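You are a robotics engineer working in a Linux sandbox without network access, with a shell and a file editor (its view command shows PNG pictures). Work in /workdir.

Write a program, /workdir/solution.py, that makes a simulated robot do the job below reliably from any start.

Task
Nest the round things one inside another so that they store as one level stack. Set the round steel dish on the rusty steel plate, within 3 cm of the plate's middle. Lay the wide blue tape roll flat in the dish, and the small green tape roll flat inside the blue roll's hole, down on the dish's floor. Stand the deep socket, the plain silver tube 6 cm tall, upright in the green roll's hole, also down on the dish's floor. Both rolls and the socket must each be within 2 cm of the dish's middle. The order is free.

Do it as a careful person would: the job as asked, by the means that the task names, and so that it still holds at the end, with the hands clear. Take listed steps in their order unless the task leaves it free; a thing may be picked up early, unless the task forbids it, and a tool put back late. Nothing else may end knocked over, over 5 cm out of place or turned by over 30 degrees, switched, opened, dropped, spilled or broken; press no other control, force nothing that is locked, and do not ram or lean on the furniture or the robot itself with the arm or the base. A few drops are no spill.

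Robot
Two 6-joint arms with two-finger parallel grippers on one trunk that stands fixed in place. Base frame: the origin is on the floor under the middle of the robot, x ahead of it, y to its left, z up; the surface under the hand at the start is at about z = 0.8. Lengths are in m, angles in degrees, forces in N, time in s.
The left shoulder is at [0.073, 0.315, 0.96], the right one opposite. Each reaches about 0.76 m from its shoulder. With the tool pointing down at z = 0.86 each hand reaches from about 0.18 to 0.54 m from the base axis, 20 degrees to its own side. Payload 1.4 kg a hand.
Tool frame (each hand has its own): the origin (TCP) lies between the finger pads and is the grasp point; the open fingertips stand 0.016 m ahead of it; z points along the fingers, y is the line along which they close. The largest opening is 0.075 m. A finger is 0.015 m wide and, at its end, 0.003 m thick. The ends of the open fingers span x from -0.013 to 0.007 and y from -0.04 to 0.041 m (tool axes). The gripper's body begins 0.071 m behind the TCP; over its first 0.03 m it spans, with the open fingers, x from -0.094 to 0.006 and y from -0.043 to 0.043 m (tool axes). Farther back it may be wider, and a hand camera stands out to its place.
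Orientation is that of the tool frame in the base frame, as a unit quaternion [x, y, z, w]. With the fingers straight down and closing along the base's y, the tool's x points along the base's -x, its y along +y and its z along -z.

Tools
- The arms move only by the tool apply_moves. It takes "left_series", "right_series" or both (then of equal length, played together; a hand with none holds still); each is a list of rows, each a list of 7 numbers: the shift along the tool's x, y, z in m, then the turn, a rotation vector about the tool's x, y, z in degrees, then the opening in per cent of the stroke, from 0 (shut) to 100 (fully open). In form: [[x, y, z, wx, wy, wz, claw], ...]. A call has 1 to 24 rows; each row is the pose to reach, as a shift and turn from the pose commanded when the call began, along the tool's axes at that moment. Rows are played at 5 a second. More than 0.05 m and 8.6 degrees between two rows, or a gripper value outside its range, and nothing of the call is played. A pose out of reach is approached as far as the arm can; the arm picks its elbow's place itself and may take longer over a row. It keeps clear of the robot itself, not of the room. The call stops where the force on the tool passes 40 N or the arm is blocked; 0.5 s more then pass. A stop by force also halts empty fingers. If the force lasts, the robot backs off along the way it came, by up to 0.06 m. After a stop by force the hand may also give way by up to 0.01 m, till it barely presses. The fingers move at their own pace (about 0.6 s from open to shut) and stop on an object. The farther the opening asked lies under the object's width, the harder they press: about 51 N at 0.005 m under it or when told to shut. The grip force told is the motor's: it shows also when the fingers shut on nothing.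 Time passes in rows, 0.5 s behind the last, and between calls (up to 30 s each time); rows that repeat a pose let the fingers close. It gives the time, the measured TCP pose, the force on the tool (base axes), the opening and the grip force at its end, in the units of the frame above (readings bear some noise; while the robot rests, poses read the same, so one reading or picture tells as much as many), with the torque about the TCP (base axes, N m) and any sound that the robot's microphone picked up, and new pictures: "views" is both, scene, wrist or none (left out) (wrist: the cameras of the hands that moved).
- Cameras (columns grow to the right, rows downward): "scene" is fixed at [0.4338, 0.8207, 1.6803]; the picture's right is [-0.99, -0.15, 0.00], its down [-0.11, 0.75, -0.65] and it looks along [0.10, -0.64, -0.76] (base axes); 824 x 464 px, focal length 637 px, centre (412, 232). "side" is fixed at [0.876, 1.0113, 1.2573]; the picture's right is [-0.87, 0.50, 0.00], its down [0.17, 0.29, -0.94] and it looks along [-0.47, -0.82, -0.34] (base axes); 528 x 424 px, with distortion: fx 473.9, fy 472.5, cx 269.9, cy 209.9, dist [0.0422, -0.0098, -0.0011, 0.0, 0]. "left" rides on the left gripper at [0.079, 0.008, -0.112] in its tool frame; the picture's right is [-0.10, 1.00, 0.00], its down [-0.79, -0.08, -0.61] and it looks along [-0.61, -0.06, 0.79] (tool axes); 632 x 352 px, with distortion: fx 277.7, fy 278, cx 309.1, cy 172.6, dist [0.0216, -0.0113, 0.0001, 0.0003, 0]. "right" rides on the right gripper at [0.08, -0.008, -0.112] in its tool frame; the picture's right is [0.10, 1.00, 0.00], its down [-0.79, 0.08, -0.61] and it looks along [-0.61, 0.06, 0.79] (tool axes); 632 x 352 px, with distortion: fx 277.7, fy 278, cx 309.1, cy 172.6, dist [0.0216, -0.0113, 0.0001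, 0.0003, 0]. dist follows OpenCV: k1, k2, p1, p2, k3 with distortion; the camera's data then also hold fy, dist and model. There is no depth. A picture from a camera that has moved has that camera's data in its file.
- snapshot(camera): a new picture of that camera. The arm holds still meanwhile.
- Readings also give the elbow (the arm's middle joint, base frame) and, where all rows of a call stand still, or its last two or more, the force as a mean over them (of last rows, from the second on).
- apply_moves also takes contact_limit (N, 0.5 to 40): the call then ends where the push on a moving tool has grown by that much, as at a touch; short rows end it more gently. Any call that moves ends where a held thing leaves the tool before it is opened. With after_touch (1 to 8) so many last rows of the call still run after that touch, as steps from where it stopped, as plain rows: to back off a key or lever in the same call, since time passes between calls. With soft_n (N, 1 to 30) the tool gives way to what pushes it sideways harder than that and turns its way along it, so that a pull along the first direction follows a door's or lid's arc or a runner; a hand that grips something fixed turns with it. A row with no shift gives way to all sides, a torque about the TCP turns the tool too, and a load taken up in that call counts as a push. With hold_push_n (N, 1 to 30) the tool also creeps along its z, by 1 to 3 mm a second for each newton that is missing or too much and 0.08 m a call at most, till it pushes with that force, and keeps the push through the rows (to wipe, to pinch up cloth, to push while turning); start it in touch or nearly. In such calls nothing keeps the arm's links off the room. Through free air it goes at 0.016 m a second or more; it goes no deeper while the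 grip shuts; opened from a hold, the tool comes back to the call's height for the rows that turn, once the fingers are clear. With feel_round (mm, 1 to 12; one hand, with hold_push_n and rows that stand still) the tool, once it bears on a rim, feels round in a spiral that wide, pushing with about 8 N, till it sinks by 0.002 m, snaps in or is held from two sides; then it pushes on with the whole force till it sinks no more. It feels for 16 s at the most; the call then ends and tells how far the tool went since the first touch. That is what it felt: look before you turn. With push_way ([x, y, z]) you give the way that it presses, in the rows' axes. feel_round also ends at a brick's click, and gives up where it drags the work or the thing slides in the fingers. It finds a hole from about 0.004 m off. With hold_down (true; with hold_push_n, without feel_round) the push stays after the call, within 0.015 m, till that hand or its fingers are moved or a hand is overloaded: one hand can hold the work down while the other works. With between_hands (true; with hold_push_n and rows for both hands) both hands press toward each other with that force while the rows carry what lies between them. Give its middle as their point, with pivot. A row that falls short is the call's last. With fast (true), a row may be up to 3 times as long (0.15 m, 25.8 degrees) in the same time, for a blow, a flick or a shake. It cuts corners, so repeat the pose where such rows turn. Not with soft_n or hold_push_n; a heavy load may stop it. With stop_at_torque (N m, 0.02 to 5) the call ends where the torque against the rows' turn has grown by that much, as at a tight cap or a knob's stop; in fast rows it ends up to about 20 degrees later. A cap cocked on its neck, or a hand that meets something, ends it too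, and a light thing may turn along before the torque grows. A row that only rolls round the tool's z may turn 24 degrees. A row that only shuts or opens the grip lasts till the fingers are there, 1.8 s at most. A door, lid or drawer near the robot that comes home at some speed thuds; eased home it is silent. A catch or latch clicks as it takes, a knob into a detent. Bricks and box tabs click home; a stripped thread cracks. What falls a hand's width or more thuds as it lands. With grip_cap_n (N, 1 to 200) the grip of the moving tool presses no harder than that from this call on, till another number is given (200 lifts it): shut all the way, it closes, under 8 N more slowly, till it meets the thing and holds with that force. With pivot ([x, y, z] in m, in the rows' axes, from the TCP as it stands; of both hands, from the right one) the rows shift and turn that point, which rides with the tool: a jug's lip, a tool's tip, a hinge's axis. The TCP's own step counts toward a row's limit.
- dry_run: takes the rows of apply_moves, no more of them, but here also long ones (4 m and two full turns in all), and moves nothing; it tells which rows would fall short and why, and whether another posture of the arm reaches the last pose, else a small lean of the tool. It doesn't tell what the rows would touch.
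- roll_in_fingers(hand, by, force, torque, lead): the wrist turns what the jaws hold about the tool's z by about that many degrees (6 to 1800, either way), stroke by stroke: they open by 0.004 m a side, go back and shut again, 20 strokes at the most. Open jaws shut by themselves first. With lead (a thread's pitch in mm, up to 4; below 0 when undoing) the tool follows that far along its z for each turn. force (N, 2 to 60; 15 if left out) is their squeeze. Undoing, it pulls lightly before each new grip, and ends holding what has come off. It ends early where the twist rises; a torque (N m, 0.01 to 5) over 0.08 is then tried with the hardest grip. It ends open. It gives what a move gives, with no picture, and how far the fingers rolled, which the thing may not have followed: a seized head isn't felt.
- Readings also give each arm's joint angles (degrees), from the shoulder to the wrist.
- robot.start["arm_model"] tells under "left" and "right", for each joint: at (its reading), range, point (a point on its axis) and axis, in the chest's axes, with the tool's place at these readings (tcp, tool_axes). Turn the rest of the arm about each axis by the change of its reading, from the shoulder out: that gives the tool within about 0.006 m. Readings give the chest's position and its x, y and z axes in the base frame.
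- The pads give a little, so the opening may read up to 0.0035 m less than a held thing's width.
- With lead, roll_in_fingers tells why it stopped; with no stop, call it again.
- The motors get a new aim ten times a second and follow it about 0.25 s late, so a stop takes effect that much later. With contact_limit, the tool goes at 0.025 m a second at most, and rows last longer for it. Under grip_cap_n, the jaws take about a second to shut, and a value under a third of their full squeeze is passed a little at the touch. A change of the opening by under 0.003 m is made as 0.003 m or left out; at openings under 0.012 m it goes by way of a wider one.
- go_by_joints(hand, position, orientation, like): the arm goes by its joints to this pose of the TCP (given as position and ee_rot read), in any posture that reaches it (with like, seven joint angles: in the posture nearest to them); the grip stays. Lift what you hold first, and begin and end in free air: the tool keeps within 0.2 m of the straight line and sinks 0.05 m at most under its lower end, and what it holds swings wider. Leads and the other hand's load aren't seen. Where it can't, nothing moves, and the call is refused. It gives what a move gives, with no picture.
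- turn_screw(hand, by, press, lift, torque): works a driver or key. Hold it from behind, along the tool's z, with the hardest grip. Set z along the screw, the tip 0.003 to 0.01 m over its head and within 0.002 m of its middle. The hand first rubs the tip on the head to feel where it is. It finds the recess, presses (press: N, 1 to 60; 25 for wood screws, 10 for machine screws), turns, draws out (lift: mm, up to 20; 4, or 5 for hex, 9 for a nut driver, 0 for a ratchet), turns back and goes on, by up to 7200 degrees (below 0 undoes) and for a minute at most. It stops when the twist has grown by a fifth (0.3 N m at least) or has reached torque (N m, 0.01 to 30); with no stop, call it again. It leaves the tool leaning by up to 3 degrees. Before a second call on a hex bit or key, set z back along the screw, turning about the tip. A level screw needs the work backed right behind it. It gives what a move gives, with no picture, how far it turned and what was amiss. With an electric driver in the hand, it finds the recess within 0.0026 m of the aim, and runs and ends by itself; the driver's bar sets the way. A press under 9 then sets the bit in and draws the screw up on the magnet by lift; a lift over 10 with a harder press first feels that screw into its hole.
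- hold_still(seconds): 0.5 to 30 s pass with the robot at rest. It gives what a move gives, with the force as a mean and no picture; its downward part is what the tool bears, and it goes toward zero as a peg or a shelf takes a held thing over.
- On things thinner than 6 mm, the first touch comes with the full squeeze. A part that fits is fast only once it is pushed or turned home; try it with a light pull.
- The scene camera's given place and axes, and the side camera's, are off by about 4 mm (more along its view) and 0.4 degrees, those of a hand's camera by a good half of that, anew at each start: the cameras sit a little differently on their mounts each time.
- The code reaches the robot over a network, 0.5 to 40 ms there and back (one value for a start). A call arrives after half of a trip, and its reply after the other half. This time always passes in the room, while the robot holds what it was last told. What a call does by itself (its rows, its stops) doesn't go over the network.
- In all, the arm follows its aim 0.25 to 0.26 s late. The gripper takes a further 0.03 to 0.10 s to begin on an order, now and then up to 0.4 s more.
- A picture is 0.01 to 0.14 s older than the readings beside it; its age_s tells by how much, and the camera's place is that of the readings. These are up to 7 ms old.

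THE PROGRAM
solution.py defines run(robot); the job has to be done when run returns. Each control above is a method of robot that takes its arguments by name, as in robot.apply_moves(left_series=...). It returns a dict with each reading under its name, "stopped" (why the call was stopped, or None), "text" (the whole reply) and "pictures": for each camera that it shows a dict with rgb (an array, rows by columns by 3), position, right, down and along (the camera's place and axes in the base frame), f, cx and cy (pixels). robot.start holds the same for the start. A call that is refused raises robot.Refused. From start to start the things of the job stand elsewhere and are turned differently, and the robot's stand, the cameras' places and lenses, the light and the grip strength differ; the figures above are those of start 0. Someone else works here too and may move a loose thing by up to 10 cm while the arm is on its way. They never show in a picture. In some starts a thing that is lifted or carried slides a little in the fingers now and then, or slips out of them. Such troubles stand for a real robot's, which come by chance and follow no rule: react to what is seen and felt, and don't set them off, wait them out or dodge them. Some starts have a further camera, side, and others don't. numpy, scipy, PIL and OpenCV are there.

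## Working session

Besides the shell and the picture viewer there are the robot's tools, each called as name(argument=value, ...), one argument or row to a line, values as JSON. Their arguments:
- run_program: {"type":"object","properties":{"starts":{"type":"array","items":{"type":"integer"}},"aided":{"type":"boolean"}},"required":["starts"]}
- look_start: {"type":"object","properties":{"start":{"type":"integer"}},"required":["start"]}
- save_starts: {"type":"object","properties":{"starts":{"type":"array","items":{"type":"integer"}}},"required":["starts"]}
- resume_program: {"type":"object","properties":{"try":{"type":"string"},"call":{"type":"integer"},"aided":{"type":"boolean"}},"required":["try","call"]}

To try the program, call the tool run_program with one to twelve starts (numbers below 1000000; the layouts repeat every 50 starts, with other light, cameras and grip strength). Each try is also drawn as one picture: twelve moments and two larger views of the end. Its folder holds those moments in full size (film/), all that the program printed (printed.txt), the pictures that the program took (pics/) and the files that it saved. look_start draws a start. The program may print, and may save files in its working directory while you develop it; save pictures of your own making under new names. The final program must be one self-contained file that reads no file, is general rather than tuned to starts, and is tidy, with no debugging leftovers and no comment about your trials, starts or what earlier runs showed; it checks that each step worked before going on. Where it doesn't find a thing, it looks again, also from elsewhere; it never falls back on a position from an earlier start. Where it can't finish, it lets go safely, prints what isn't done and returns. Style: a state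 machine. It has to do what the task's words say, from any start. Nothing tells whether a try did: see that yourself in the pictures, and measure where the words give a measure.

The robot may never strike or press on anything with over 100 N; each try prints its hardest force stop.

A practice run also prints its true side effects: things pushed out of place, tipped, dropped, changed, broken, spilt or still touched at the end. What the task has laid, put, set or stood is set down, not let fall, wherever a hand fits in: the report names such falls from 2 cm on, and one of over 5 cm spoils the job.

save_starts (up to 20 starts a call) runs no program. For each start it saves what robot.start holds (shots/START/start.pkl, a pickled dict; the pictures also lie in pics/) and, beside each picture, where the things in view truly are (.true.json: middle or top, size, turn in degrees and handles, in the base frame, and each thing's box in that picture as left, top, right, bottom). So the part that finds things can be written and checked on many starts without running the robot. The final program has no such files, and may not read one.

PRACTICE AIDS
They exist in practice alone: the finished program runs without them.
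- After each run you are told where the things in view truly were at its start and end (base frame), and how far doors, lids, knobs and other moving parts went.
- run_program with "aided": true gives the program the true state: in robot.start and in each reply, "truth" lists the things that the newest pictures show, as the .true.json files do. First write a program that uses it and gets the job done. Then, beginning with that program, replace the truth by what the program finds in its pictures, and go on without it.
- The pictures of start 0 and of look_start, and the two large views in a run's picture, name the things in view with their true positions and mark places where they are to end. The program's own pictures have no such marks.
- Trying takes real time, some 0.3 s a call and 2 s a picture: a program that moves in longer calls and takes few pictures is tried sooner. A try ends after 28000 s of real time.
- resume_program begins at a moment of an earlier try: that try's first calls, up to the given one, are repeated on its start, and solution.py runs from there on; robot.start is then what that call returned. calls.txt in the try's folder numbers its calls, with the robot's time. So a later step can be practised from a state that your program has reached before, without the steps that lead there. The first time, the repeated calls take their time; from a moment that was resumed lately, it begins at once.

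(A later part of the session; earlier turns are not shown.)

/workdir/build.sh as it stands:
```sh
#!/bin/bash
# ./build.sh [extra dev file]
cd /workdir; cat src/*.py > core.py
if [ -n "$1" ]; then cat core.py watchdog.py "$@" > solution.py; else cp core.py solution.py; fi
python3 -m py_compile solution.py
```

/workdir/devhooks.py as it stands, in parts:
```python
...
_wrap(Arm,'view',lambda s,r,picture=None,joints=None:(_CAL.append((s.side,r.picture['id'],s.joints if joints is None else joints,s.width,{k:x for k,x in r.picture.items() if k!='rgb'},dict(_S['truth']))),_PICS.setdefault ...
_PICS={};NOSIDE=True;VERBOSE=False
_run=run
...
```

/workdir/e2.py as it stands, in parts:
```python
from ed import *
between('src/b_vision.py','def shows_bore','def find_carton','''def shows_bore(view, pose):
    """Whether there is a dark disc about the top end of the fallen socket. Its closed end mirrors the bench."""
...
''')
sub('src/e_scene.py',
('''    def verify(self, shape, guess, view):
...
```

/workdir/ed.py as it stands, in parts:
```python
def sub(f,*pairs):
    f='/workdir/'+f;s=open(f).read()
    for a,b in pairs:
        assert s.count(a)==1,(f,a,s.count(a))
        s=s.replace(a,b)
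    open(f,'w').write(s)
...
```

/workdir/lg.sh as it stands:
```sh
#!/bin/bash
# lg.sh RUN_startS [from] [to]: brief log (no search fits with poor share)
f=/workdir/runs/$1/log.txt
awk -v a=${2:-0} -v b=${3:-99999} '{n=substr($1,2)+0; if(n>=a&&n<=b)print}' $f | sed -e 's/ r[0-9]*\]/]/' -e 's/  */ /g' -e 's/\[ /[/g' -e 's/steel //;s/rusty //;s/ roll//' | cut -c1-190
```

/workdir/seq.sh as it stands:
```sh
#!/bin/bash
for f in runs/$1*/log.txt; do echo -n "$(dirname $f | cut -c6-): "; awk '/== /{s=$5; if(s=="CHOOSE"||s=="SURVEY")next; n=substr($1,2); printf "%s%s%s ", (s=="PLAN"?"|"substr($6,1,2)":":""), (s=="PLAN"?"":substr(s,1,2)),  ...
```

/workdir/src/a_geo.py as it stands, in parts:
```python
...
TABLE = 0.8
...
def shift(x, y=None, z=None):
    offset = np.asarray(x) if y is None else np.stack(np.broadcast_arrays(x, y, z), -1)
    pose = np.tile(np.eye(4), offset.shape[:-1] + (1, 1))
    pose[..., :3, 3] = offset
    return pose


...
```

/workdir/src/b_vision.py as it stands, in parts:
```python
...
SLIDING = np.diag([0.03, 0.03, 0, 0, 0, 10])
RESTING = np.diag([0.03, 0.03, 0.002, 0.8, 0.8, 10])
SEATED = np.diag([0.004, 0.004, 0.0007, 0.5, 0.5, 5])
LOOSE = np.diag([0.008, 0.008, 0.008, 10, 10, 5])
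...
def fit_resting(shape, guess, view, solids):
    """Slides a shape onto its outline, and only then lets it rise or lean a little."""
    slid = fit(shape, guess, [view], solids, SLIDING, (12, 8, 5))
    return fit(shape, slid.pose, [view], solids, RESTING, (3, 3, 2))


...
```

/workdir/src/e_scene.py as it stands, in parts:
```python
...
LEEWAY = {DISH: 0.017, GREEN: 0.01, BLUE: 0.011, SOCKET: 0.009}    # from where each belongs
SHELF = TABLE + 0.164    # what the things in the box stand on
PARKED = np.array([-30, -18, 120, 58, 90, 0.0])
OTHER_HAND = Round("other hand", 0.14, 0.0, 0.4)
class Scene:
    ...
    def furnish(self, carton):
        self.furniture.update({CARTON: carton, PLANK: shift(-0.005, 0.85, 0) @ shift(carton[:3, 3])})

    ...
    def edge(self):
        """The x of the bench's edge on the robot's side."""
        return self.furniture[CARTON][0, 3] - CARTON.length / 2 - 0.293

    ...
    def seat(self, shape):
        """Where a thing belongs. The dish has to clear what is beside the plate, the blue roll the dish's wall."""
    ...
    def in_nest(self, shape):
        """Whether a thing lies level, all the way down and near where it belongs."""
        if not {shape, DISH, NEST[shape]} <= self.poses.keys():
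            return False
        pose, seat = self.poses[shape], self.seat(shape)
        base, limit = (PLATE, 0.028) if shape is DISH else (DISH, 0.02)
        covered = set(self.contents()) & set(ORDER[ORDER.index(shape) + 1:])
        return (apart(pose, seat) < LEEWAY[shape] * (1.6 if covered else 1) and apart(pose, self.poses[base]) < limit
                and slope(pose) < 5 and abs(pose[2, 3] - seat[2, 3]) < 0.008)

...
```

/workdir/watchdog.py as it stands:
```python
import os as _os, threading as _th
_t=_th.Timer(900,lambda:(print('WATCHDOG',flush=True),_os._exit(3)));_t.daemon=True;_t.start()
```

```bash
cd /workdir && cp -r src src_ctx9 && cat > e1.py <<'EOF'
from ed import *
sub('src/b_vision.py',("RESTING = np.diag([0.03, 0.03, 0.002, 0.8, 0.8, 10])","RESTING = np.diag([0.03, 0.03, 0.003, 0.8, 0.8, 10])"),
("SEATED = np.diag([0.004, 0.004, 0.0007, 0.5, 0.5, 5])","SEATED = np.diag([0.004, 0.004, 0.003, 0.5, 0.5, 5])"),
("RESTING, (3, 3, 2))","RESTING, (5, 4, 3, 2))"))
sub('src/e_scene.py',("abs(pose[2, 3] - seat[2, 3]) < 0.008)","abs(pose[2, 3] - seat[2, 3]) < 0.01)"))
EOF
PYTHONPATH=. python e1.py && cat src/a_geo.py
```

```text
"""Nests a steel dish, two tape rolls and a deep socket on a rusty plate.

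Each hand first calibrates its pose readings against the grain of the table.
A state machine then takes one thing at a time through find, grasp, place and
check, in the order dish, green roll, blue roll, socket. Things are measured by
fitting their outlines to the pictures, on the table as well as in the fingers.

Poses are 4 x 4 matrices in the base frame, lengths are in metres and angles in
degrees. The origin of a thing is the middle of its underside.
"""
import itertools
from dataclasses import dataclass, replace
from enum import Enum, auto

import cv2
import numpy as np
from scipy.spatial.distance import cdist
from scipy.spatial.transform import Rotation

TABLE = 0.8
UP = np.array([0.0, 0.0, 1.0])
LEVEL = np.array([1.0, 1.0, 0.0])    # as a factor, it leaves the level part of a vector

PATIENCE = 12    # the weight of setbacks at which the job is given up
KNOCK = 3
VAIN_SEARCH = 5


class Setback(Exception):
    """A step that did not go as planned."""

    def __init__(self, what, weight=1):
        super().__init__(what)
        self.weight = weight


# ---------------------------------------------------------------- poses

def shift(x, y=None, z=None):
    offset = np.asarray(x) if y is None else np.stack(np.broadcast_arrays(x, y, z), -1)
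    pose = np.tile(np.eye(4), offset.shape[:-1] + (1, 1))
    pose[..., :3, 3] = offset
    return pose


def turn(axis, degrees):
    c, s = np.cos(np.radians(degrees)), np.sin(np.radians(degrees))
    i, j = {"x": (1, 2), "y": (2, 0), "z": (0, 1)}[axis]
    pose = np.tile(np.eye(4), np.shape(degrees) + (1, 1))
    pose[..., i, i], pose[..., i, j], pose[..., j, i], pose[..., j, j] = c, -s, s, c
    return pose


def inverse(pose):
    return np.linalg.inv(pose)


def carry(pose, points):
    """Points moved by a pose, or by each pose of a stack."""
    offset = pose[:3, 3] if pose.ndim == 2 else pose[..., None, :3, 3]
    return np.asarray(points) @ np.swapaxes(pose[..., :3, :3], -1, -2) + offset


def nudge(step, about=np.zeros(3)):
    """The motion by step (a shift and a rotation vector) about a point."""
    pose = shift(about + step[:3])
    pose[:3, :3] = Rotation.from_rotvec(step[3:], degrees=True).as_matrix()
    return pose @ shift(-about)


def difference(pose, origin):
    """The step that takes origin to pose, in base axes."""
    rotation = Rotation.from_matrix(pose[:3, :3] @ origin[:3, :3].T)
    return np.r_[pose[:3, 3] - origin[:3, 3], rotation.as_rotvec(degrees=True)]


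def raised(pose, height):
    return shift(0, 0, height) @ pose


def aimed(heading, tilt, roll=0.0):
    """A tool's orientation: fingers down, then tilted forward along the heading."""
    return turn("z", heading) @ turn("y", 180 - tilt) @ turn("z", roll)


def slope(pose):
    return np.degrees(np.arccos(min(1.0, abs(pose[2, 2]))))


def fallen(pose):
    return slope(pose) > 60


def apart(a, b):
    return np.linalg.norm(a[:2, 3] - b[:2, 3])


def unit(vectors):
    return vectors / (np.linalg.norm(vectors, axis=-1, keepdims=True) + 1e-12)


def grid(*axes):
    """All combinations of some values, as one flat array for each axis."""
    return [axis.ravel() for axis in np.meshgrid(*axes)]


# ---------------------------------------------------------------- shapes

@dataclass
class Edge:
    """Points on an outline, with its direction and the way out of the thing."""
    points: np.ndarray
    along: np.ndarray
    outward: np.ndarray
    channel: str
    weight: float    # low for an edge that is often not to be seen


def circle(radius, z, channel, count, sense=1, keep=None, weight=1.0):
    angles = np.linspace(0, 2 * np.pi, count, endpoint=False)
    radial = np.c_[np.cos(angles), np.sin(angles), np.zeros(count)]
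    if keep:
        radial = radial[keep(radial)]
    return Edge(radial * radius + z * UP, np.cross(UP, radial), sense * radial, channel, weight)


def line(start, end, outward, channel, count, weight=1.0):
    start, end = np.asarray(start, float), np.asarray(end, float)
    points = start + np.linspace(0.06, 0.94, count)[:, None] * (end - start)
    return Edge(points, np.tile(unit(end - start), (count, 1)), np.tile(outward, (count, 1)), channel, weight)


def clip_rays(points, eye, axis, low, high):
    """The span of each ray from a point (0) to the eye (1) that lies in a slab."""
    run = eye[axis] - points[..., axis]
    run = np.where(np.abs(run) < 1e-9, 1e-9, run)
    a, b = (low - points[..., axis]) / run, (high - points[..., axis]) / run
    return np.maximum(np.minimum(a, b), 0), np.minimum(np.maximum(a, b), 1)


@dataclass(frozen=True)
class Round:
    """An upright tube."""
    name: str
    outer: float
    inner: float
    height: float

    @property
    def reach(self):
        return self.outer + 0.02

    def distance(self, points):
        gaps = np.stack([np.hypot(points[..., 0], points[..., 1]) - self.outer,
                         np.abs(points[..., 2] - self.height / 2) - self.height / 2])
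        return np.linalg.norm(np.maximum(gaps, 0), axis=0) + np.minimum(gaps.max(0), 0)

    def hides(self, points, eye, grow):
        first, last = clip_rays(points, eye, 2, -grow, self.height + grow)
        start, run = points[..., :2], eye[:2] - points[..., :2]
        nearest = np.clip(-(start * run).sum(-1) / ((run * run).sum(-1) + 1e-12), first, last)
        least, *ends = (np.linalg.norm(start + t[..., None] * run, axis=-1) for t in (nearest, first, last))
        return (first < last) & (least < self.outer + grow) & (np.maximum(*ends) > self.inner - grow)

    def skin(self):
        return np.vstack([circle(self.outer, z, "", 16).points for z in (0, self.height)])


@dataclass(frozen=True)
class Roll(Round):
    core: float
    colour: str

    def outline(self, eye):
        face = self.height if eye[2] > self.height / 2 else 0.0
        return [circle(self.core, face, self.colour, 56, sense=-1),
                circle(self.outer, face, self.colour, 72, keep=lambda n: n @ eye < self.outer),
                circle(self.outer, self.height - face, self.colour, 36, keep=lambda n: n @ eye > 1.1 * self.outer)]


@dataclass(frozen=True)
class Dish(Round):
    floor: float
    floor_radius: float

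    def hides(self, points, eye, grow):
        base = Round("", (self.outer + self.floor_radius) / 2, -1.0, self.floor - 0.004)
        return super().hides(points, eye, grow) | base.hides(points, eye, grow)

    def outline(self, eye):
        return [circle(self.outer - 0.0006, self.height, "any", 96),
                circle(self.floor_radius, self.floor, "any", 48, weight=0.3)]


class Socket(Round):
    """Its flanks mirror what lies behind them; its bright top round the dark bore is what shows best."""

    def outline(self, eye):
        edges = [circle(self.outer - 0.0005, self.height, "any", 32), circle(self.outer, 0.0, "any", 24, weight=0.5)]
        if eye[2] - self.height > 0.3 * np.linalg.norm(eye[:2]):
            edges.append(circle(self.inner, self.height, "dark", 32))
        spread = np.arccos(min(1.0, self.outer / np.linalg.norm(eye[:2])))
        for angle in np.arctan2(eye[1], eye[0]) + np.array([-spread, spread]):
            radial = np.array([np.cos(angle), np.sin(angle), 0])
            edges.append(line(radial * self.outer, radial * self.outer + self.height * UP, radial, "any", 20, 0.3))
        return edges


@dataclass(frozen=True)
class Block:
    name: str
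    length: float
    width: float
    height: float

    @property
    def reach(self):
        return np.hypot(self.length, self.width) / 2

    def bounds(self):
        return np.array([[-self.length, -self.width, 0], [self.length, self.width, 2 * self.height]]) / 2

    def distance(self, points):
        low, high = self.bounds()
        gaps = np.maximum(low - points, points - high)
        return np.linalg.norm(np.maximum(gaps, 0), axis=-1) + np.minimum(gaps.max(-1), 0)

    def hides(self, points, eye, grow):
        low, high = self.bounds()
        spans = np.array([clip_rays(points, eye, k, low[k] - grow, high[k] + grow) for k in range(3)])
        return spans[:, 0].max(0) < spans[:, 1].min(0)

    def outline(self, eye):
        corners = np.array([[1, 1, 0], [-1, 1, 0], [-1, -1, 0], [1, -1, 0]]) * (self.bounds()[1] - 0.0006)
        edges = []
        for a, b in zip(corners, np.roll(corners, -1, axis=0)):
            outward = unit(a + b)
            level = 0 if (eye - a) @ outward > 0 else self.height
            edges.append(line(a + level * UP, b + level * UP, outward, "any", 28))
        return edges


PLATE = Block("rusty plate", 0.17, 0.11, 0.012)
DISH = Dish("steel dish", 0.075, 0.072, 0.042, floor=0.014, floor_radius=0.063)
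BLUE = Roll("blue roll", 0.056, 0.038, 0.025, core=0.041, colour="blue")
GREEN = Roll("green roll", 0.031, 0.0175, 0.019, core=0.0205, colour="green")
SOCKET = Socket("socket", 0.0125, 0.009, 0.06)
CARTON = Block("cardboard box", 0.38, 0.315, 0.21)
CLUTTER = Block("tall things in the box", 0.25, 0.315, 0.36)
PLANK = Block("plank", 0.21, 0.9, 0.04)
BENCH = Block("bench", 1.0, 3.0, TABLE)
STAND = Block("robot's stand", 0.4, 1.0, 0.93)
PAIL = Round("red pail", 0.155, 0.0, 0.37)

TOPPLE = turn("y", 90) @ shift(0, 0, -SOCKET.height / 2)    # the socket on its side, from its middle
END_OVER_END = shift(0, 0, SOCKET.height) @ turn("x", 180)


class Fingers:
    """The gripper's fingers at an opening, in the tool frame."""
    height = 0.0

    def __init__(self, width):
        self.width = width

    def edges(self, side):
        """The outer and the inner edge of a finger as its camera sees them, tip first."""
        thickness = np.array([0.0034, 0.0053, 0.0073, 0.0127, 0.0236])
        outer = np.c_[[0.0057] * 5, side * (self.width / 2 + thickness), [0.0132, 0.0027, -0.0093, -0.0233, -0.0493]]
        inner = np.c_[[-0.0076, -0.0145, -0.0256, -0.0394], [side * (self.width / 2 + 0.0005)] * 4,
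                      [0.0137, 0.0067, -0.0093, -0.0313]]
        return outer, inner

    def outline(self, eye):
        return [line(a, b, [0, side * sense, 0], "dark", 10) for side in (-1, 1)
                for edge, sense in zip(self.edges(side), (1, -1)) for a, b in zip(edge, edge[1:])]

    def hides(self, points, eye, grow):
        return np.zeros(len(points), bool)

    def balls(self):
        """Rows of x, y, z and a radius that stand for the whole hand, with a margin where it is bulky."""
        rows = [(0.089, 0, -0.12, 0.022), (0.05, 0, -0.122, 0.016)]    # the camera and its arm
        rows += [(-0.044, 0, -0.12, 0.04), (-0.044, 0, -0.167, 0.045)]
        rows += [(-0.085, y, z, 0.03) for y in (-0.035, 0, 0.035) for z in (-0.09, -0.115)]
        for side in (-1, 1):
            outer, inner = self.edges(side)
            rows += [(0.006, side * (self.width / 2 + 0.003), 0.016, 0)]
            rows += [(*point, 0) for point in np.vstack([outer, inner])]
            rows += [(x, side * (self.width / 2 + 0.024), -0.068, 0.02) for x in (-0.008, -0.044, -0.08)]
        return np.array(rows)
```

```bash
cd /workdir && cat src/d_plan.py; ./lg.sh 030_start429 0 45 | grep -E " cal " | cut -c1-200
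```

```text
# ---------------------------------------------------------------- ways to hold things

HOVER = 0.045
PAD = np.array([-0.003, 0.0, 0.007])    # the middle of a finger's pad, in the tool frame


@dataclass
class Grasp:
    tool: np.ndarray    # in the thing's frame
    width: float        # of what the fingers close on
    opening: float      # on the way in
    release: float      # on letting go
    cost: float
    exit: np.ndarray    # from the grasp to the pose above it, in base axes


def pinch(point, tilt, lean=0.0):
    return shift(point) @ turn("x", lean) @ aimed(0, tilt) @ shift(-PAD)


def edgewise(tool, way):
    """The part of a way along which the fingers can pass what is between them."""
    return way - tool[:3, 1] * (tool[:3, 1] @ way)


def grasps(shape):
    """The dish and the blue roll are taken by their wall, the others across their width."""
    tilts = range(5, 51, 5)
    if shape is DISH:
        ways = [(pinch((0, side * 0.07, 0.032), tilt, -side * 16), 0.002, 0.032, 0.016, tilt)
                for tilt in tilts for side in (-1, 1)]
    elif shape is BLUE:
        ways = [(pinch((0, side * 0.047, 0.02), tilt), 0.018, 0.04, 0.023, tilt) for tilt in tilts for side in (-1, 1)]
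    elif shape is GREEN:
        ways = [(pinch((0, 0, 0.0135 + 0.00007 * tilt), tilt), 0.062, STROKE, STROKE, tilt) for tilt in tilts[:8]]
    else:
        ways = [(pinch((0, 0, 0.043), tilt), 0.025, 0.05, 0.04, tilt) for tilt in range(15, 66, 5)]
    return [Grasp(*way, ((tilt - 10) / 20) ** 2, HOVER * UP) for *way, tilt in ways]


def rim_grasps(socket):
    """Nearly level grasps of the socket's end over the box's rim, with a lift as straight as the reach allows."""
    ways = []
    for tilt, lift in itertools.product(range(58, 91, 4), np.array([(2, 0, 56), (0, 0, 48), (-12, 0, 48)]) / 1000):
        tip = 0.016 * np.cos(np.radians(tilt)) + 0.006 * np.sin(np.radians(tilt))
        tool = shift(0, 0, TABLE + CARTON.height + 0.003 - socket[2, 3] + tip) @ aimed(0, tilt) @ shift(0, 0, -0.007)
        ways.append(Grasp(tool, 0.025, 0.044, 0.044, ((tilt - 66) / 12) ** 2 + 400 * (0.002 - lift[0]), lift))
    return ways


def side_grasps():
    """Grasps of the fallen socket. The steep ones serve to stand it up, the others to lay it somewhere handier."""
    return [Grasp(pinch((-np.copysign(0.003, tilt), 0, 0.04), tilt), 0.025, 0.044, 0.04, 0.0, HOVER * UP)
            for tilt in (-130, -110, -90, -75, -60, -50, -40, -30, 40, 50, 58, 66, 74, 82, 90, 105, 120, 135)]


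def cheapest(arm, tools, way, solids, opening, tries=8):
    """The cost and index of the best of some tool poses that is clear, as is the pose way from it."""
    joints = arm.joints_for(np.stack([tools, shift(way) @ tools], 1))
    costs = arm.strain(joints).max(1)
    order = [k for k in np.argsort(costs)[:tries] if np.isfinite(costs[k])]
    if not order:
        return np.inf, None
    room = arm.clearance(joints[order], solids, opening).min(1)
    costs = np.where(room > 0.001, costs[order] + 0.02 / (np.abs(room) + 0.004), np.inf)
    return costs.min(), order[costs.argmin()]


def best_turn(arm, pose, grasp, way, solids):
    """The cost of the best turn about a thing's axis at which a grasp can be had, and that turn."""
    turns = turn("z", np.arange(0, 360, 5))
    cost, index = cheapest(arm, pose @ turns @ grasp.tool, way, solids, grasp.opening, 14)
    return cost, turns[index or 0]


def viewpoints(point, orientation, distance):
    """Tool poses from which the camera has a point in the part of its picture before the fingers."""
    sight = np.array([-np.sin(np.radians(27)), 0, np.cos(np.radians(27))])
    return shift(point) @ orientation @ shift(-CAMERA - np.multiply.outer(distance, sight))
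[23 t50] cal right views 8 bias [-0. -0.1 0.1 -3.4 -0.2 1.6] mount [-4.1 1. 0.9] edge 294
[41 t91] cal left views 8 bias [0. -0.3 0.3 3.3 -2. 2. ] mount [-1.8 -1.5 1.5] edge 294
```

```bash
cd /workdir && sed -i 's/NOSIDE=True/NOSIDE=False/' devhooks.py && ./build.sh devhooks.py && wc -l solution.py
```

```text
1917 solution.py
```

run_program(
  starts=[429,501,502,505,509,511,513,516,521,524,533,537],
  aided=true,
)

```text
start 429: the program ran to its end; ended at 406 s after 213 calls; force stops 0; side effects: none; picture: runs/031_start429/film.png
truly, at the start (base frame, m): steel parts dish middle [0.474, 0.231, 0.821], turned 154.0 degrees; steel plate middle [0.347, -0.014, 0.806], turned -71.0 degrees; masking tape middle [0.366, -0.259, 0.812], turned -109.0 degrees; insulating tape middle [0.695, 0.242, 0.809], turned 136.0 degrees; deep socket middle [0.668, 0.065, 0.994], turned -90.0 degrees; drift punch middle [0.625, -0.178, 0.976], turned -70.0 degrees; red pail middle [0.624, -0.45, 0.98], turned -90.0 degrees; ball bearing race middle [0.61, -0.118, 0.97], turned -90.0 degrees; rusty 11 mm combination wrench middle [0.603, 0.002, 0.968], turned -88.0 degrees; 3/8 in combination wrench middle [0.62, 0.001, 0.975], turned -76.0 degrees; 10 mm combination wrench middle [0.635, 0.011, 0.968], turned -94.0 degrees; rusty 11 mm combination wrench middle [0.668, -0.195, 0.968], turned -2.0 degrees; 9 mm combination wrench middle [0.663, -0.165, 0.968], turned -10.0 degrees; rivet tin middle [0.67, 0.0, 0.982], turned -82.0 degrees; spark plug box middle [0.707, -0.179, 0.986], turned -60.0 degrees; steel case lid middle [0.667, -0.068, 0.961], turned to -0.0 degrees (shut 0.0, open 100.0)
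truly, at the end (base frame, m): steel parts dish middle [0.35, -0.015, 0.833], turned 120.0 degrees; steel plate middle [0.347, -0.014, 0.806], turned -71.0 degrees; masking tape middle [0.351, -0.018, 0.838], turned -73.0 degrees; insulating tape middle [0.349, -0.015, 0.835], turned 94.0 degrees; deep socket middle [0.349, -0.014, 0.856], turned -117.0 degrees; pail handle middle [0.578, -0.581, 1.023], turned to -0.0 degrees (shut 0.0, open 237.0); red pail middle [0.624, -0.45, 0.98], turned -90.0 degrees; drift punch middle [0.625, -0.178, 0.976], turned -70.0 degrees
truly, parts that move: steel case lid turns from 0 (shut) to 100 (open) degrees: -0 at the start, -0 to -0 on the way, -0 at the end; pail handle turns from 0 (shut) to 237 (open) degrees: -0 at the start, -0 to -0 on the way, -0 at the end
All four things are nested on the plate.

start 501: the program ran to its end; ended at 412 s after 215 calls; force stops 0; side effects: none; picture: runs/031_start501/film.png
truly, at the start (base frame, m): steel parts dish middle [0.423, 0.243, 0.821], turned -42.0 degrees; steel plate middle [0.439, -0.015, 0.806], turned -94.0 degrees; masking tape middle [0.469, -0.205, 0.812], turned -26.0 degrees; insulating tape middle [0.621, 0.205, 0.809], turned -112.0 degrees; deep socket middle [0.718, 0.065, 0.994], turned -90.0 degrees; drift punch middle [0.675, -0.178, 0.976], turned -70.0 degrees; bit brace middle [0.708, -0.415, 0.963], turned 32.0 degrees; red pail middle [0.674, -0.45, 0.98], turned -90.0 degrees; ball bearing race middle [0.66, -0.118, 0.97], turned -90.0 degrees; rusty 11 mm combination wrench middle [0.718, -0.195, 0.968], turned -2.0 degrees; 9 mm combination wrench middle [0.713, -0.165, 0.968], turned -10.0 degrees; pail handle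 middle [0.628, -0.581, 1.023], turned to -0.0 degrees (shut 0.0, open 237.0); spark plug box middle [0.757, -0.179, 0.986], turned -60.0 degrees; screw jack middle [0.715, -0.528, 0.921], turned -90.0 degrees; steel tool case middle [0.717, -0.068, 0.881], turned -90.0 degrees; rusty 11 mm combination wrench middle [0.653, 0.002, 0.968], turned -88.0 degrees
truly, at the end (base frame, m): steel parts dish middle [0.44, -0.019, 0.833], turned -67.0 degrees; steel plate middle [0.439, -0.015, 0.806], turned -94.0 degrees; masking tape middle [0.442, -0.02, 0.838], turned -5.0 degrees; insulating tape middle [0.441, -0.018, 0.835], turned -147.0 degrees; deep socket middle [0.438, -0.018, 0.856], turned -106.0 degrees; pail handle middle [0.628, -0.581, 1.023], turned to -0.0 degrees (shut 0.0, open 237.0); red pail middle [0.674, -0.45, 0.98], turned -90.0 degrees; bit brace middle [0.708, -0.415, 0.963], turned 32.0 degrees
truly, parts that move: pail handle turns from 0 (shut) to 237 (open) degrees: -0 at the start, -0 to -0 on the way, -0 at the end; steel case lid turns from 0 (shut) to 100 (open) degrees: -0 at the start, -0 to -0 on the way, -0 at the end
grasp: the left arm stopped: stopped in row 7 (left hand): the held thing left the tool; the commanded pose is now the measured one
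All four things are nested on the plate.

start 502: the program ran to its end; ended at 377 s after 189 calls; force stops 0; side effects: none; picture: runs/031_start502/film.png
truly, at the start (base frame, m): steel parts dish middle [0.544, 0.235, 0.821], turned 49.0 degrees; steel plate middle [0.362, -0.054, 0.806], turned -145.0 degrees; masking tape middle [0.42, -0.22, 0.812], turned -90.0 degrees; insulating tape middle [0.752, 0.242, 0.809], turned -57.0 degrees; deep socket middle [0.668, 0.065, 0.994], turned -90.0 degrees; drift punch middle [0.625, -0.178, 0.976], turned -70.0 degrees; red pail middle [0.624, -0.45, 0.98], turned -90.0 degrees; ball bearing race middle [0.61, -0.118, 0.97], turned -90.0 degrees; rusty 11 mm combination wrench middle [0.603, 0.002, 0.968], turned -88.0 degrees; 3/8 in combination wrench middle [0.62, 0.001, 0.975], turned -76.0 degrees; 10 mm combination wrench middle [0.635, 0.011, 0.968], turned -94.0 degrees; rusty 11 mm combination wrench middle [0.668, -0.195, 0.968], turned -2.0 degrees; 9 mm combination wrench middle [0.663, -0.165, 0.968], turned -10.0 degrees; pail handle middle [0.578, -0.581, 1.023], turned to -0.0 degrees (shut 0.0, open 237.0); rivet tin middle [0.67, 0.0, 0.982], turned -82.0 degrees; screw jack middle [0.665, -0.528, 0.921], turned -90.0 degrees
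truly, at the end (base frame, m): steel parts dish middle [0.363, -0.057, 0.833], turned 9.0 degrees; steel plate middle [0.362, -0.054, 0.806], turned -145.0 degrees; masking tape middle [0.362, -0.055, 0.838], turned -60.0 degrees; insulating tape middle [0.365, -0.06, 0.835], turned -100.0 degrees; deep socket middle [0.362, -0.059, 0.856], turned -116.0 degrees; red pail middle [0.624, -0.45, 0.98], turned -90.0 degrees; pail handle middle [0.578, -0.581, 1.023], turned to -0.0 degrees (shut 0.0, open 237.0); drift punch middle [0.625, -0.178, 0.976], turned -70.0 degrees; screw jack middle [0.665, -0.528, 0.921], turned -90.0 degrees
truly, parts that move: pail handle turns from 0 (shut) to 237 (open) degrees: -0 at the start, -0 to -0 on the way, -0 at the end; steel case lid turns from 0 (shut) to 100 (open) degrees: -0 at the start, -0 to -0 on the way, -0 at the end
All four things are nested on the plate.

start 505: the program ran to its end; ended at 498 s after 230 calls; force stops 0; side effects: none; picture: runs/031_start505/film.png
truly, at the start (base frame, m): steel parts dish middle [0.47, 0.282, 0.821], turned 149.0 degrees; steel plate middle [0.501, -0.087, 0.806], turned -160.0 degrees; masking tape middle [0.515, -0.269, 0.812], turned -164.0 degrees; insulating tape middle [0.762, 0.118, 0.809], turned -134.0 degrees; deep socket middle [0.718, 0.015, 0.994], turned -90.0 degrees; drift punch middle [0.675, -0.228, 0.976], turned -70.0 degrees; ball bearing race middle [0.66, -0.168, 0.97], turned -90.0 degrees; rusty 11 mm combination wrench middle [0.718, -0.245, 0.968], turned -2.0 degrees; 9 mm combination wrench middle [0.713, -0.215, 0.968], turned -10.0 degrees; red pail middle [0.674, -0.5, 0.98], turned -90.0 degrees; rusty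 11 mm combination wrench middle [0.653, -0.048, 0.968], turned -88.0 degrees; steel case lid middle [0.717, -0.118, 0.961], turned to -0.0 degrees (shut 0.0, open 100.0); spark plug box middle [0.757, -0.229, 0.986], turned -60.0 degrees; 3/8 in combination wrench middle [0.67, -0.049, 0.975], turned -76.0 degrees; 10 mm combination wrench middle [0.685, -0.039, 0.968], turned -94.0 degrees; rivet tin middle [0.72, -0.05, 0.982], turned -82.0 degrees
truly, at the end (base frame, m): steel parts dish middle [0.502, -0.094, 0.833], turned 135.0 degrees; steel plate middle [0.501, -0.087, 0.806], turned -160.0 degrees; masking tape middle [0.503, -0.098, 0.838], turned -148.0 degrees; insulating tape middle [0.5, -0.093, 0.835], turned -169.0 degrees; deep socket middle [0.501, -0.093, 0.856], turned -88.0 degrees; red pail middle [0.674, -0.5, 0.98], turned -90.0 degrees
truly, parts that move: steel case lid turns from 0 (shut) to 100 (open) degrees: -0 at the start, -0 to -0 on the way, -0 at the end; pail handle turns from 0 (shut) to 237 (open) degrees: -0 at the start, -0 to -0 on the way, -0 at the end
All four things are nested on the plate.

start 509: the program ran to its end; ended at 371 s after 194 calls; force stops 0; side effects: none; picture: runs/031_start509/film.png
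truly, at the start (base frame, m): steel parts dish middle [0.383, 0.392, 0.821], turned 66.0 degrees; steel plate middle [0.369, 0.129, 0.806], turned -166.0 degrees; masking tape middle [0.38, -0.054, 0.812], turned -122.0 degrees; insulating tape middle [0.749, 0.251, 0.809], turned 145.0 degrees; deep socket middle [0.668, 0.165, 0.994], turned -90.0 degrees; rusty 11 mm combination wrench middle [0.603, 0.102, 0.968], turned -88.0 degrees; 3/8 in combination wrench middle [0.62, 0.101, 0.975], turned -76.0 degrees; 10 mm combination wrench middle [0.635, 0.111, 0.968], turned -94.0 degrees; red pail middle [0.624, -0.35, 0.98], turned -90.0 degrees; rivet tin middle [0.67, 0.1, 0.982], turned -82.0 degrees; pail handle middle [0.578, -0.481, 1.023], turned to -0.0 degrees (shut 0.0, open 237.0); screw jack middle [0.665, -0.428, 0.921], turned -90.0 degrees; steel case lid middle [0.667, 0.032, 0.961], turned to -0.0 degrees (shut 0.0, open 100.0); ball bearing race middle [0.61, -0.018, 0.97], turned -90.0 degrees; drift punch middle [0.625, -0.078, 0.976], turned -70.0 degrees; rusty 11 mm combination wrench middle [0.668, -0.095, 0.968], turned -2.0 degrees
truly, at the end (base frame, m): steel parts dish middle [0.369, 0.125, 0.833], turned 40.0 degrees; steel plate middle [0.369, 0.129, 0.806], turned -166.0 degrees; masking tape middle [0.369, 0.122, 0.838], turned -85.0 degrees; insulating tape middle [0.37, 0.125, 0.835], turned 120.0 degrees; deep socket middle [0.371, 0.124, 0.856], turned -97.0 degrees; pail handle middle [0.578, -0.481, 1.023], turned to -0.0 degrees (shut 0.0, open 237.0); red pail middle [0.624, -0.35, 0.98], turned -90.0 degrees; screw jack middle [0.665, -0.428, 0.921], turned -90.0 degrees
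truly, parts that move: pail handle turns from 0 (shut) to 237 (open) degrees: -0 at the start, -0 to -0 on the way, -0 at the end; steel case lid turns from 0 (shut) to 100 (open) degrees: -0 at the start, -0 to -0 on the way, -0 at the end
All four things are nested on the plate.

start 511: the program ran to its end; ended at 378 s after 195 calls; force stops 0; side effects: none; picture: runs/031_start511/film.png
truly, at the start (base frame, m): steel parts dish middle [0.394, 0.192, 0.821], turned -127.0 degrees; steel plate middle [0.343, -0.011, 0.806], turned -88.0 degrees; masking tape middle [0.448, -0.184, 0.812], turned -4.0 degrees; insulating tape middle [0.688, 0.182, 0.809], turned 0.0 degrees; deep socket middle [0.668, 0.065, 0.994], turned -90.0 degrees; drift punch middle [0.625, -0.178, 0.976], turned -70.0 degrees; red pail middle [0.624, -0.45, 0.98], turned -90.0 degrees; ball bearing race middle [0.61, -0.118, 0.97], turned -90.0 degrees; rusty 11 mm combination wrench middle [0.603, 0.002, 0.968], turned -88.0 degrees; 3/8 in combination wrench middle [0.62, 0.001, 0.975], turned -76.0 degrees; 10 mm combination wrench middle [0.635, 0.011, 0.968], turned -94.0 degrees; rusty 11 mm combination wrench middle [0.668, -0.195, 0.968], turned -2.0 degrees; 9 mm combination wrench middle [0.663, -0.165, 0.968], turned -10.0 degrees; rivet tin middle [0.67, 0.0, 0.982], turned -82.0 degrees; steel tool case middle [0.667, -0.068, 0.881], turned -90.0 degrees; spark plug box middle [0.707, -0.179, 0.986], turned -60.0 degrees
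truly, at the end (base frame, m): steel parts dish middle [0.34, -0.014, 0.833], turned -163.0 degrees; steel plate middle [0.343, -0.011, 0.806], turned -88.0 degrees; masking tape middle [0.338, -0.012, 0.838], turned 21.0 degrees; insulating tape middle [0.341, -0.017, 0.835], turned -34.0 degrees; deep socket middle [0.341, -0.018, 0.856], turned -122.0 degrees; red pail middle [0.624, -0.45, 0.98], turned -90.0 degrees; drift punch middle [0.625, -0.178, 0.976], turned -70.0 degrees
truly, parts that move: steel case lid turns from 0 (shut) to 100 (open) degrees: -0 at the start, -0 to -0 on the way, -0 at the end
All four things are nested on the plate.

start 513: the program ran to its end; ended at 433 s after 218 calls; force stops 0; side effects: none; picture: runs/031_start513/film.png
truly, at the start (base frame, m): steel parts dish middle [0.533, 0.265, 0.821], turned -108.0 degrees; steel plate middle [0.449, -0.046, 0.806], turned 132.0 degrees; masking tape middle [0.372, -0.317, 0.812], turned 66.0 degrees; insulating tape middle [0.729, 0.14, 0.809], turned 82.0 degrees; deep socket middle [0.668, 0.065, 0.994], turned -90.0 degrees; drift punch middle [0.625, -0.178, 0.976], turned -70.0 degrees; red pail middle [0.624, -0.45, 0.98], turned -90.0 degrees; ball bearing race middle [0.61, -0.118, 0.97], turned -90.0 degrees; rusty 11 mm combination wrench middle [0.603, 0.002, 0.968], turned -88.0 degrees; 3/8 in combination wrench middle [0.62, 0.001, 0.975], turned -76.0 degrees; 10 mm combination wrench middle [0.635, 0.011, 0.968], turned -94.0 degrees; rusty 11 mm combination wrench middle [0.668, -0.195, 0.968], turned -2.0 degrees; 9 mm combination wrench middle [0.663, -0.165, 0.968], turned -10.0 degrees; pail handle middle [0.578, -0.581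, 1.023], turned to -0.0 degrees (shut 0.0, open 237.0); rivet tin middle [0.67, 0.0, 0.982], turned -82.0 degrees; steel tool case middle [0.667, -0.068, 0.881], turned -90.0 degrees
truly, at the end (base frame, m): steel parts dish middle [0.449, -0.05, 0.833], turned -151.0 degrees; steel plate middle [0.449, -0.046, 0.806], turned 131.0 degrees; masking tape middle [0.448, -0.046, 0.838], turned 106.0 degrees; insulating tape middle [0.45, -0.052, 0.835], turned 43.0 degrees; deep socket middle [0.449, -0.052, 0.856], turned -112.0 degrees; pail handle middle [0.578, -0.581, 1.023], turned to -0.0 degrees (shut 0.0, open 237.0); red pail middle [0.624, -0.45, 0.98], turned -90.0 degrees; drift punch middle [0.625, -0.178, 0.976], turned -70.0 degrees
truly, parts that move: pail handle turns from 0 (shut) to 237 (open) degrees: -0 at the start, -0 to -0 on the way, -0 at the end; steel case lid turns from 0 (shut) to 100 (open) degrees: -0 at the start, -0 to -0 on the way, -0 at the end
grasp: the left arm stopped: stopped in row 7 (left hand): the held thing left the tool; the commanded pose is now the measured one
All four things are nested on the plate.

start 516: the program ran to its end; ended at 406 s after 201 calls; force stops 0; side effects: none; picture: runs/031_start516/film.png
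truly, at the start (base frame, m): steel parts dish middle [0.543, 0.251, 0.821], turned 88.0 degrees; steel plate middle [0.486, 0.014, 0.806], turned 44.0 degrees; masking tape middle [0.473, -0.287, 0.812], turned 106.0 degrees; insulating tape middle [0.727, 0.231, 0.809], turned -82.0 degrees; deep socket middle [0.768, 0.065, 0.994], turned -90.0 degrees; drift punch middle [0.725, -0.178, 0.976], turned -70.0 degrees; red pail middle [0.724, -0.45, 0.98], turned -90.0 degrees; ball bearing race middle [0.71, -0.118, 0.97], turned -90.0 degrees; rusty 11 mm combination wrench middle [0.768, -0.195, 0.968], turned -2.0 degrees; 9 mm combination wrench middle [0.763, -0.165, 0.968], turned -10.0 degrees; pail handle middle [0.678, -0.581, 1.023], turned to -0.0 degrees (shut 0.0, open 237.0); rusty 11 mm combination wrench middle [0.703, 0.002, 0.968], turned -88.0 degrees; spark plug box middle [0.807, -0.179, 0.986], turned -60.0 degrees; steel case lid middle [0.767, -0.068, 0.961], turned to -0.0 degrees (shut 0.0, open 100.0); 3/8 in combination wrench middle [0.72, 0.001, 0.975], turned -76.0 degrees
truly, at the end (base frame, m): steel parts dish middle [0.527, -0.058, 0.833], turned 70.0 degrees; steel plate middle [0.526, -0.057, 0.806], turned 44.0 degrees; masking tape middle [0.526, -0.057, 0.838], turned 140.0 degrees; insulating tape middle [0.528, -0.061, 0.835], turned -113.0 degrees; deep socket middle [0.527, -0.06, 0.856], turned -92.0 degrees
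truly, parts that move: pail handle turns from 0 (shut) to 237 (open) degrees: -0 at the start, -0 to -0 on the way, -0 at the end; steel case lid turns from 0 (shut) to 100 (open) degrees: -0 at the start, -0 to -0 on the way, -0 at the end
All four things are nested on the plate.

start 521: the program ran to its end; ended at 395 s after 202 calls; force stops 0; side effects: none; picture: runs/031_start521/film.png
truly, at the start (base frame, m): steel parts dish middle [0.512, 0.314, 0.821], turned 40.0 degrees; steel plate middle [0.524, 0.068, 0.806], turned 62.0 degrees; masking tape middle [0.496, -0.186, 0.812], turned -1.0 degrees; insulating tape middle [0.711, 0.29, 0.809], turned -179.0 degrees; deep socket middle [0.718, 0.065, 0.994], turned -90.0 degrees; drift punch middle [0.675, -0.178, 0.976], turned -70.0 degrees; red pail middle [0.674, -0.45, 0.98], turned -90.0 degrees; ball bearing race middle [0.66, -0.118, 0.97], turned -90.0 degrees; rusty 11 mm combination wrench middle [0.718, -0.195, 0.968], turned -2.0 degrees; 9 mm combination wrench middle [0.713, -0.165, 0.968], turned -10.0 degrees; pail handle middle [0.628, -0.581, 1.023], turned to -0.0 degrees (shut 0.0, open 237.0); spark plug box middle [0.757, -0.179, 0.986], turned -60.0 degrees; steel case lid middle [0.717, -0.068, 0.961], turned to -0.0 degrees (shut 0.0, open 100.0); rusty 11 mm combination wrench middle [0.653, 0.002, 0.968], turned -88.0 degrees; 3/8 in combination wrench middle [0.67, 0.001, 0.975], turned -76.0 degrees; perforated steel strip middle [0.752, -0.491, 1.027], turned -92.0 degrees
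truly, at the end (base frame, m): steel parts dish middle [0.525, 0.068, 0.833], turned 10.0 degrees; steel plate middle [0.524, 0.068, 0.806], turned 62.0 degrees; masking tape middle [0.523, 0.071, 0.838], turned 29.0 degrees; insulating tape middle [0.527, 0.067, 0.835], turned 140.0 degrees; deep socket middle [0.528, 0.067, 0.856], turned -88.0 degrees; pail handle middle [0.628, -0.581, 1.023], turned to -0.0 degrees (shut 0.0, open 237.0); red pail middle [0.674, -0.45, 0.98], turned -90.0 degrees
truly, parts that move: pail handle turns from 0 (shut) to 237 (open) degrees: -0 at the start, -0 to -0 on the way, -0 at the end; steel case lid turns from 0 (shut) to 100 (open) degrees: -0 at the start, -0 to -0 on the way, -0 at the end
All four things are nested on the plate.

start 524: the program ran to its end; ended at 411 s after 206 calls; force stops 0; side effects: none; picture: runs/031_start524/film.png
truly, at the start (base frame, m): steel parts dish middle [0.553, 0.333, 0.821], turned 110.0 degrees; steel plate middle [0.488, -0.1, 0.806], turned 108.0 degrees; masking tape middle [0.453, -0.279, 0.812], turned 101.0 degrees; insulating tape middle [0.747, 0.195, 0.809], turned -14.0 degrees; deep socket middle [0.768, 0.065, 0.994], turned -90.0 degrees; drift punch middle [0.725, -0.178, 0.976], turned -70.0 degrees; red pail middle [0.724, -0.45, 0.98], turned -90.0 degrees; ball bearing race middle [0.71, -0.118, 0.97], turned -90.0 degrees; rusty 11 mm combination wrench middle [0.768, -0.195, 0.968], turned -2.0 degrees; 9 mm combination wrench middle [0.763, -0.165, 0.968], turned -10.0 degrees; pail handle middle [0.678, -0.581, 1.023], turned to -0.0 degrees (shut 0.0, open 237.0); spark plug box middle [0.807, -0.179, 0.986], turned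 -60.0 degrees; steel case lid middle [0.767, -0.068, 0.961], turned to -0.0 degrees (shut 0.0, open 100.0)
truly, at the end (base frame, m): steel parts dish middle [0.49, -0.1, 0.833], turned 53.0 degrees; steel plate middle [0.488, -0.1, 0.806], turned 108.0 degrees; masking tape middle [0.492, -0.104, 0.838], turned 118.0 degrees; insulating tape middle [0.493, -0.098, 0.835], turned -42.0 degrees; deep socket middle [0.491, -0.097, 0.856], turned -88.0 degrees
truly, parts that move: pail handle turns from 0 (shut) to 237 (open) degrees: -0 at the start, -0 to -0 on the way, -0 at the end; steel case lid turns from 0 (shut) to 100 (open) degrees: -0 at the start, -0 to -0 on the way, -0 at the end
All four things are nested on the plate.

start 533: the program ran to its end; ended at 387 s after 203 calls; force stops 0; side effects: none; picture: runs/031_start533/film.png
truly, at the start (base frame, m): steel parts dish middle [0.522, 0.361, 0.821], turned 137.0 degrees; steel plate middle [0.413, 0.019, 0.806], turned -175.0 degrees; masking tape middle [0.525, -0.202, 0.812], turned 101.0 degrees; insulating tape middle [0.743, 0.252, 0.809], turned -12.0 degrees; deep socket middle [0.718, 0.065, 0.994], turned -90.0 degrees; drift punch middle [0.675, -0.178, 0.976], turned -70.0 degrees; bit brace middle [0.708, -0.415, 0.963], turned 32.0 degrees; red pail middle [0.674, -0.45, 0.98], turned -90.0 degrees; ball bearing race middle [0.66, -0.118, 0.97], turned -90.0 degrees; rusty 11 mm combination wrench middle [0.718, -0.195, 0.968], turned -2.0 degrees; 9 mm combination wrench middle [0.713, -0.165, 0.968], turned -10.0 degrees; pail handle middle [0.628, -0.581, 1.023], turned to -0.0 degrees (shut 0.0, open 237.0); spark plug box middle [0.757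, -0.179, 0.986], turned -60.0 degrees; steel tool case middle [0.717, -0.068, 0.881], turned -90.0 degrees; steel case lid middle [0.717, -0.068, 0.961], turned to -0.0 degrees (shut 0.0, open 100.0); rusty 11 mm combination wrench middle [0.653, 0.002, 0.968], turned -88.0 degrees
truly, at the end (base frame, m): steel parts dish middle [0.412, 0.016, 0.833], turned 98.0 degrees; steel plate middle [0.413, 0.019, 0.806], turned -175.0 degrees; masking tape middle [0.409, 0.018, 0.838], turned 136.0 degrees; insulating tape middle [0.412, 0.015, 0.835], turned -50.0 degrees; deep socket middle [0.412, 0.015, 0.856], turned -108.0 degrees; pail handle middle [0.628, -0.581, 1.023], turned to -0.0 degrees (shut 0.0, open 237.0); red pail middle [0.674, -0.45, 0.98], turned -90.0 degrees; bit brace middle [0.708, -0.415, 0.963], turned 32.0 degrees
truly, parts that move: pail handle turns from 0 (shut) to 237 (open) degrees: -0 at the start, -0 to -0 on the way, -0 at the end; steel case lid turns from 0 (shut) to 100 (open) degrees: -0 at the start, -0 to -0 on the way, -0 at the end
All four things are nested on the plate.

start 537: the program ran to its end; ended at 401 s after 211 calls; force stops 0; side effects: none; picture: runs/031_start537/film.png
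truly, at the start (base frame, m): steel parts dish middle [0.515, 0.238, 0.821], turned 80.0 degrees; steel plate middle [0.435, 0.022, 0.806], turned -19.0 degrees; masking tape middle [0.337, -0.195, 0.812], turned 164.0 degrees; insulating tape middle [0.719, 0.179, 0.809], turned 40.0 degrees; deep socket middle [0.668, 0.065, 0.994], turned -90.0 degrees; drift punch middle [0.625, -0.178, 0.976], turned -70.0 degrees; bit brace middle [0.658, -0.415, 0.963], turned 32.0 degrees; red pail middle [0.624, -0.45, 0.98], turned -90.0 degrees; ball bearing race middle [0.61, -0.118, 0.97], turned -90.0 degrees; rusty 11 mm combination wrench middle [0.603, 0.002, 0.968], turned -88.0 degrees; 3/8 in combination wrench middle [0.62, 0.001, 0.975], turned -76.0 degrees; 10 mm combination wrench middle [0.635, 0.011, 0.968], turned -94.0 degrees; rusty 11 mm combination wrench middle [0.668, -0.195, 0.968], turned -2.0 degrees; 9 mm combination wrench middle [0.663, -0.165, 0.968], turned -10.0 degrees; hand auger middle [0.625, -0.467, 0.825], turned -89.0 degrees; pail handle middle [0.578, -0.581, 1.023], turned to -0.0 degrees (shut 0.0, open 237.0)
truly, at the end (base frame, m): steel parts dish middle [0.436, 0.02, 0.833], turned 52.0 degrees; steel plate middle [0.435, 0.022, 0.806], turned -19.0 degrees; masking tape middle [0.433, 0.022, 0.838], turned -166.0 degrees; insulating tape middle [0.437, 0.019, 0.835], turned 11.0 degrees; deep socket middle [0.438, 0.018, 0.856], turned -113.0 degrees; pail handle middle [0.578, -0.581, 1.023], turned to -0.0 degrees (shut 0.0, open 237.0); red pail middle [0.624, -0.45, 0.98], turned -90.0 degrees; bit brace middle [0.658, -0.415, 0.963], turned 32.0 degrees; screw jack middle [0.665, -0.528, 0.921], turned -90.0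 degrees; drift punch middle [0.625, -0.178, 0.976], turned -70.0 degrees; hand auger middle [0.625, -0.467, 0.825], turned -89.0 degrees
truly, parts that move: pail handle turns from 0 (shut) to 237 (open) degrees: -0 at the start, -0 to -0 on the way, -0 at the end; steel case lid turns from 0 (shut) to 100 (open) degrees: -0 at the start, -0 to -0 on the way, -0 at the end
All four things are nested on the plate.
```

```bash
cd /workdir && cat > e2.py <<'EOF'
from ed import *
sub('src/e_scene.py',
("SHELF = TABLE + 0.164    # what the things in the box stand on\n",
 "SHELF = TABLE + 0.164    # what the things in the box stand on\n"
 "APRON = 0.293            # the depth of the bench in front of the box\n"
 "BOX_TO_PLANK = shift(-0.005, 0.85, 0)\n"),
("PLANK: shift(-0.005, 0.85, 0) @ shift(carton[:3, 3])","PLANK: BOX_TO_PLANK @ shift(carton[:3, 3])"),
("CARTON.length / 2 - 0.293","CARTON.length / 2 - APRON"))
EOF
PYTHONPATH=. python e2.py && ./build.sh devhooks.py && ./seq.sh 031 | cut -c1-200
```

```text
031_start429: ns |st: GR PL CH |gr: GR PL CH |gr: GR PL CH |bl: GR PL CH |so: GR PL CH |so: GR PL CH FI 
031_start501: ns |st: GR PL CH |gr: GR PL CH |bl: GR PL CH |so: GR RE147 CH |so: GR PL CH |so: GR PL CH FI 
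031_start502: ns |st: GR PL CH |gr: DR <M roll> <M roll> <M roll> |gr: GR PL CH |bl: GR PL CH |so: GR PL CH |so: GR PL CH FI 
031_start505: ns <M roll> |st: GR PL SE65 PL CH |gr: DR <M roll> <M roll> <M roll> |gr: GR PL CH |bl: GR PL SE145 PL CH |so: GR PL CH |so: GR PL CH FI 
031_start509: ns <M roll> |st: GR PL SE60 PL CH |gr: DR <M roll> <M roll> <M roll> |gr: GR PL CH |bl: GR PL CH |so: GR PL CH |so: GR PL CH FI 
031_start511: |st: GR PL SE64 PL CH |gr: GR PL CH |bl: GR PL CH |so: GR PL CH |so: GR PL CH FI 
031_start513: ns <M dish> |st: GR PL SE61 PL CH |gr: DR <M roll> <M roll> <M roll> |gr: GR PL CH |bl: GR PL CH |so: GR RE155 CH |so: GR PL CH |so: GR PL CH FI 
031_start516: ns <M plate> |st: GR PL CH |gr: DR <M roll> <M roll> <M roll> |gr: GR PL CH |bl: GR PL CH |so: GR PL CH |so: GR PL CH FI 
031_start521: ns |st: GR PL CH |gr: GR PL CH |bl: GR PL SE122 PL CH |so: GR PL CH |so: GR PL CH FI 
031_start524: ns |st: GR PL SE65 PL CH |gr: DR <M roll> <M roll> <M roll> |gr: GR PL CH |bl: GR PL CH |so: GR PL CH |so: GR PL CH FI 
031_start533: ns |st: GR PL SE66 PL CH |gr: DR |gr: GR PL CH |bl: GR PL CH |so: GR PL CH |so: GR PL CH FI 
031_start537: ns |st: GR PL SE62 PL CH |gr: DR <M roll> <M roll> <M roll> |gr: GR PL CH |bl: GR PL CH |so: GR PL CH |so: GR PL CH FI 
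```

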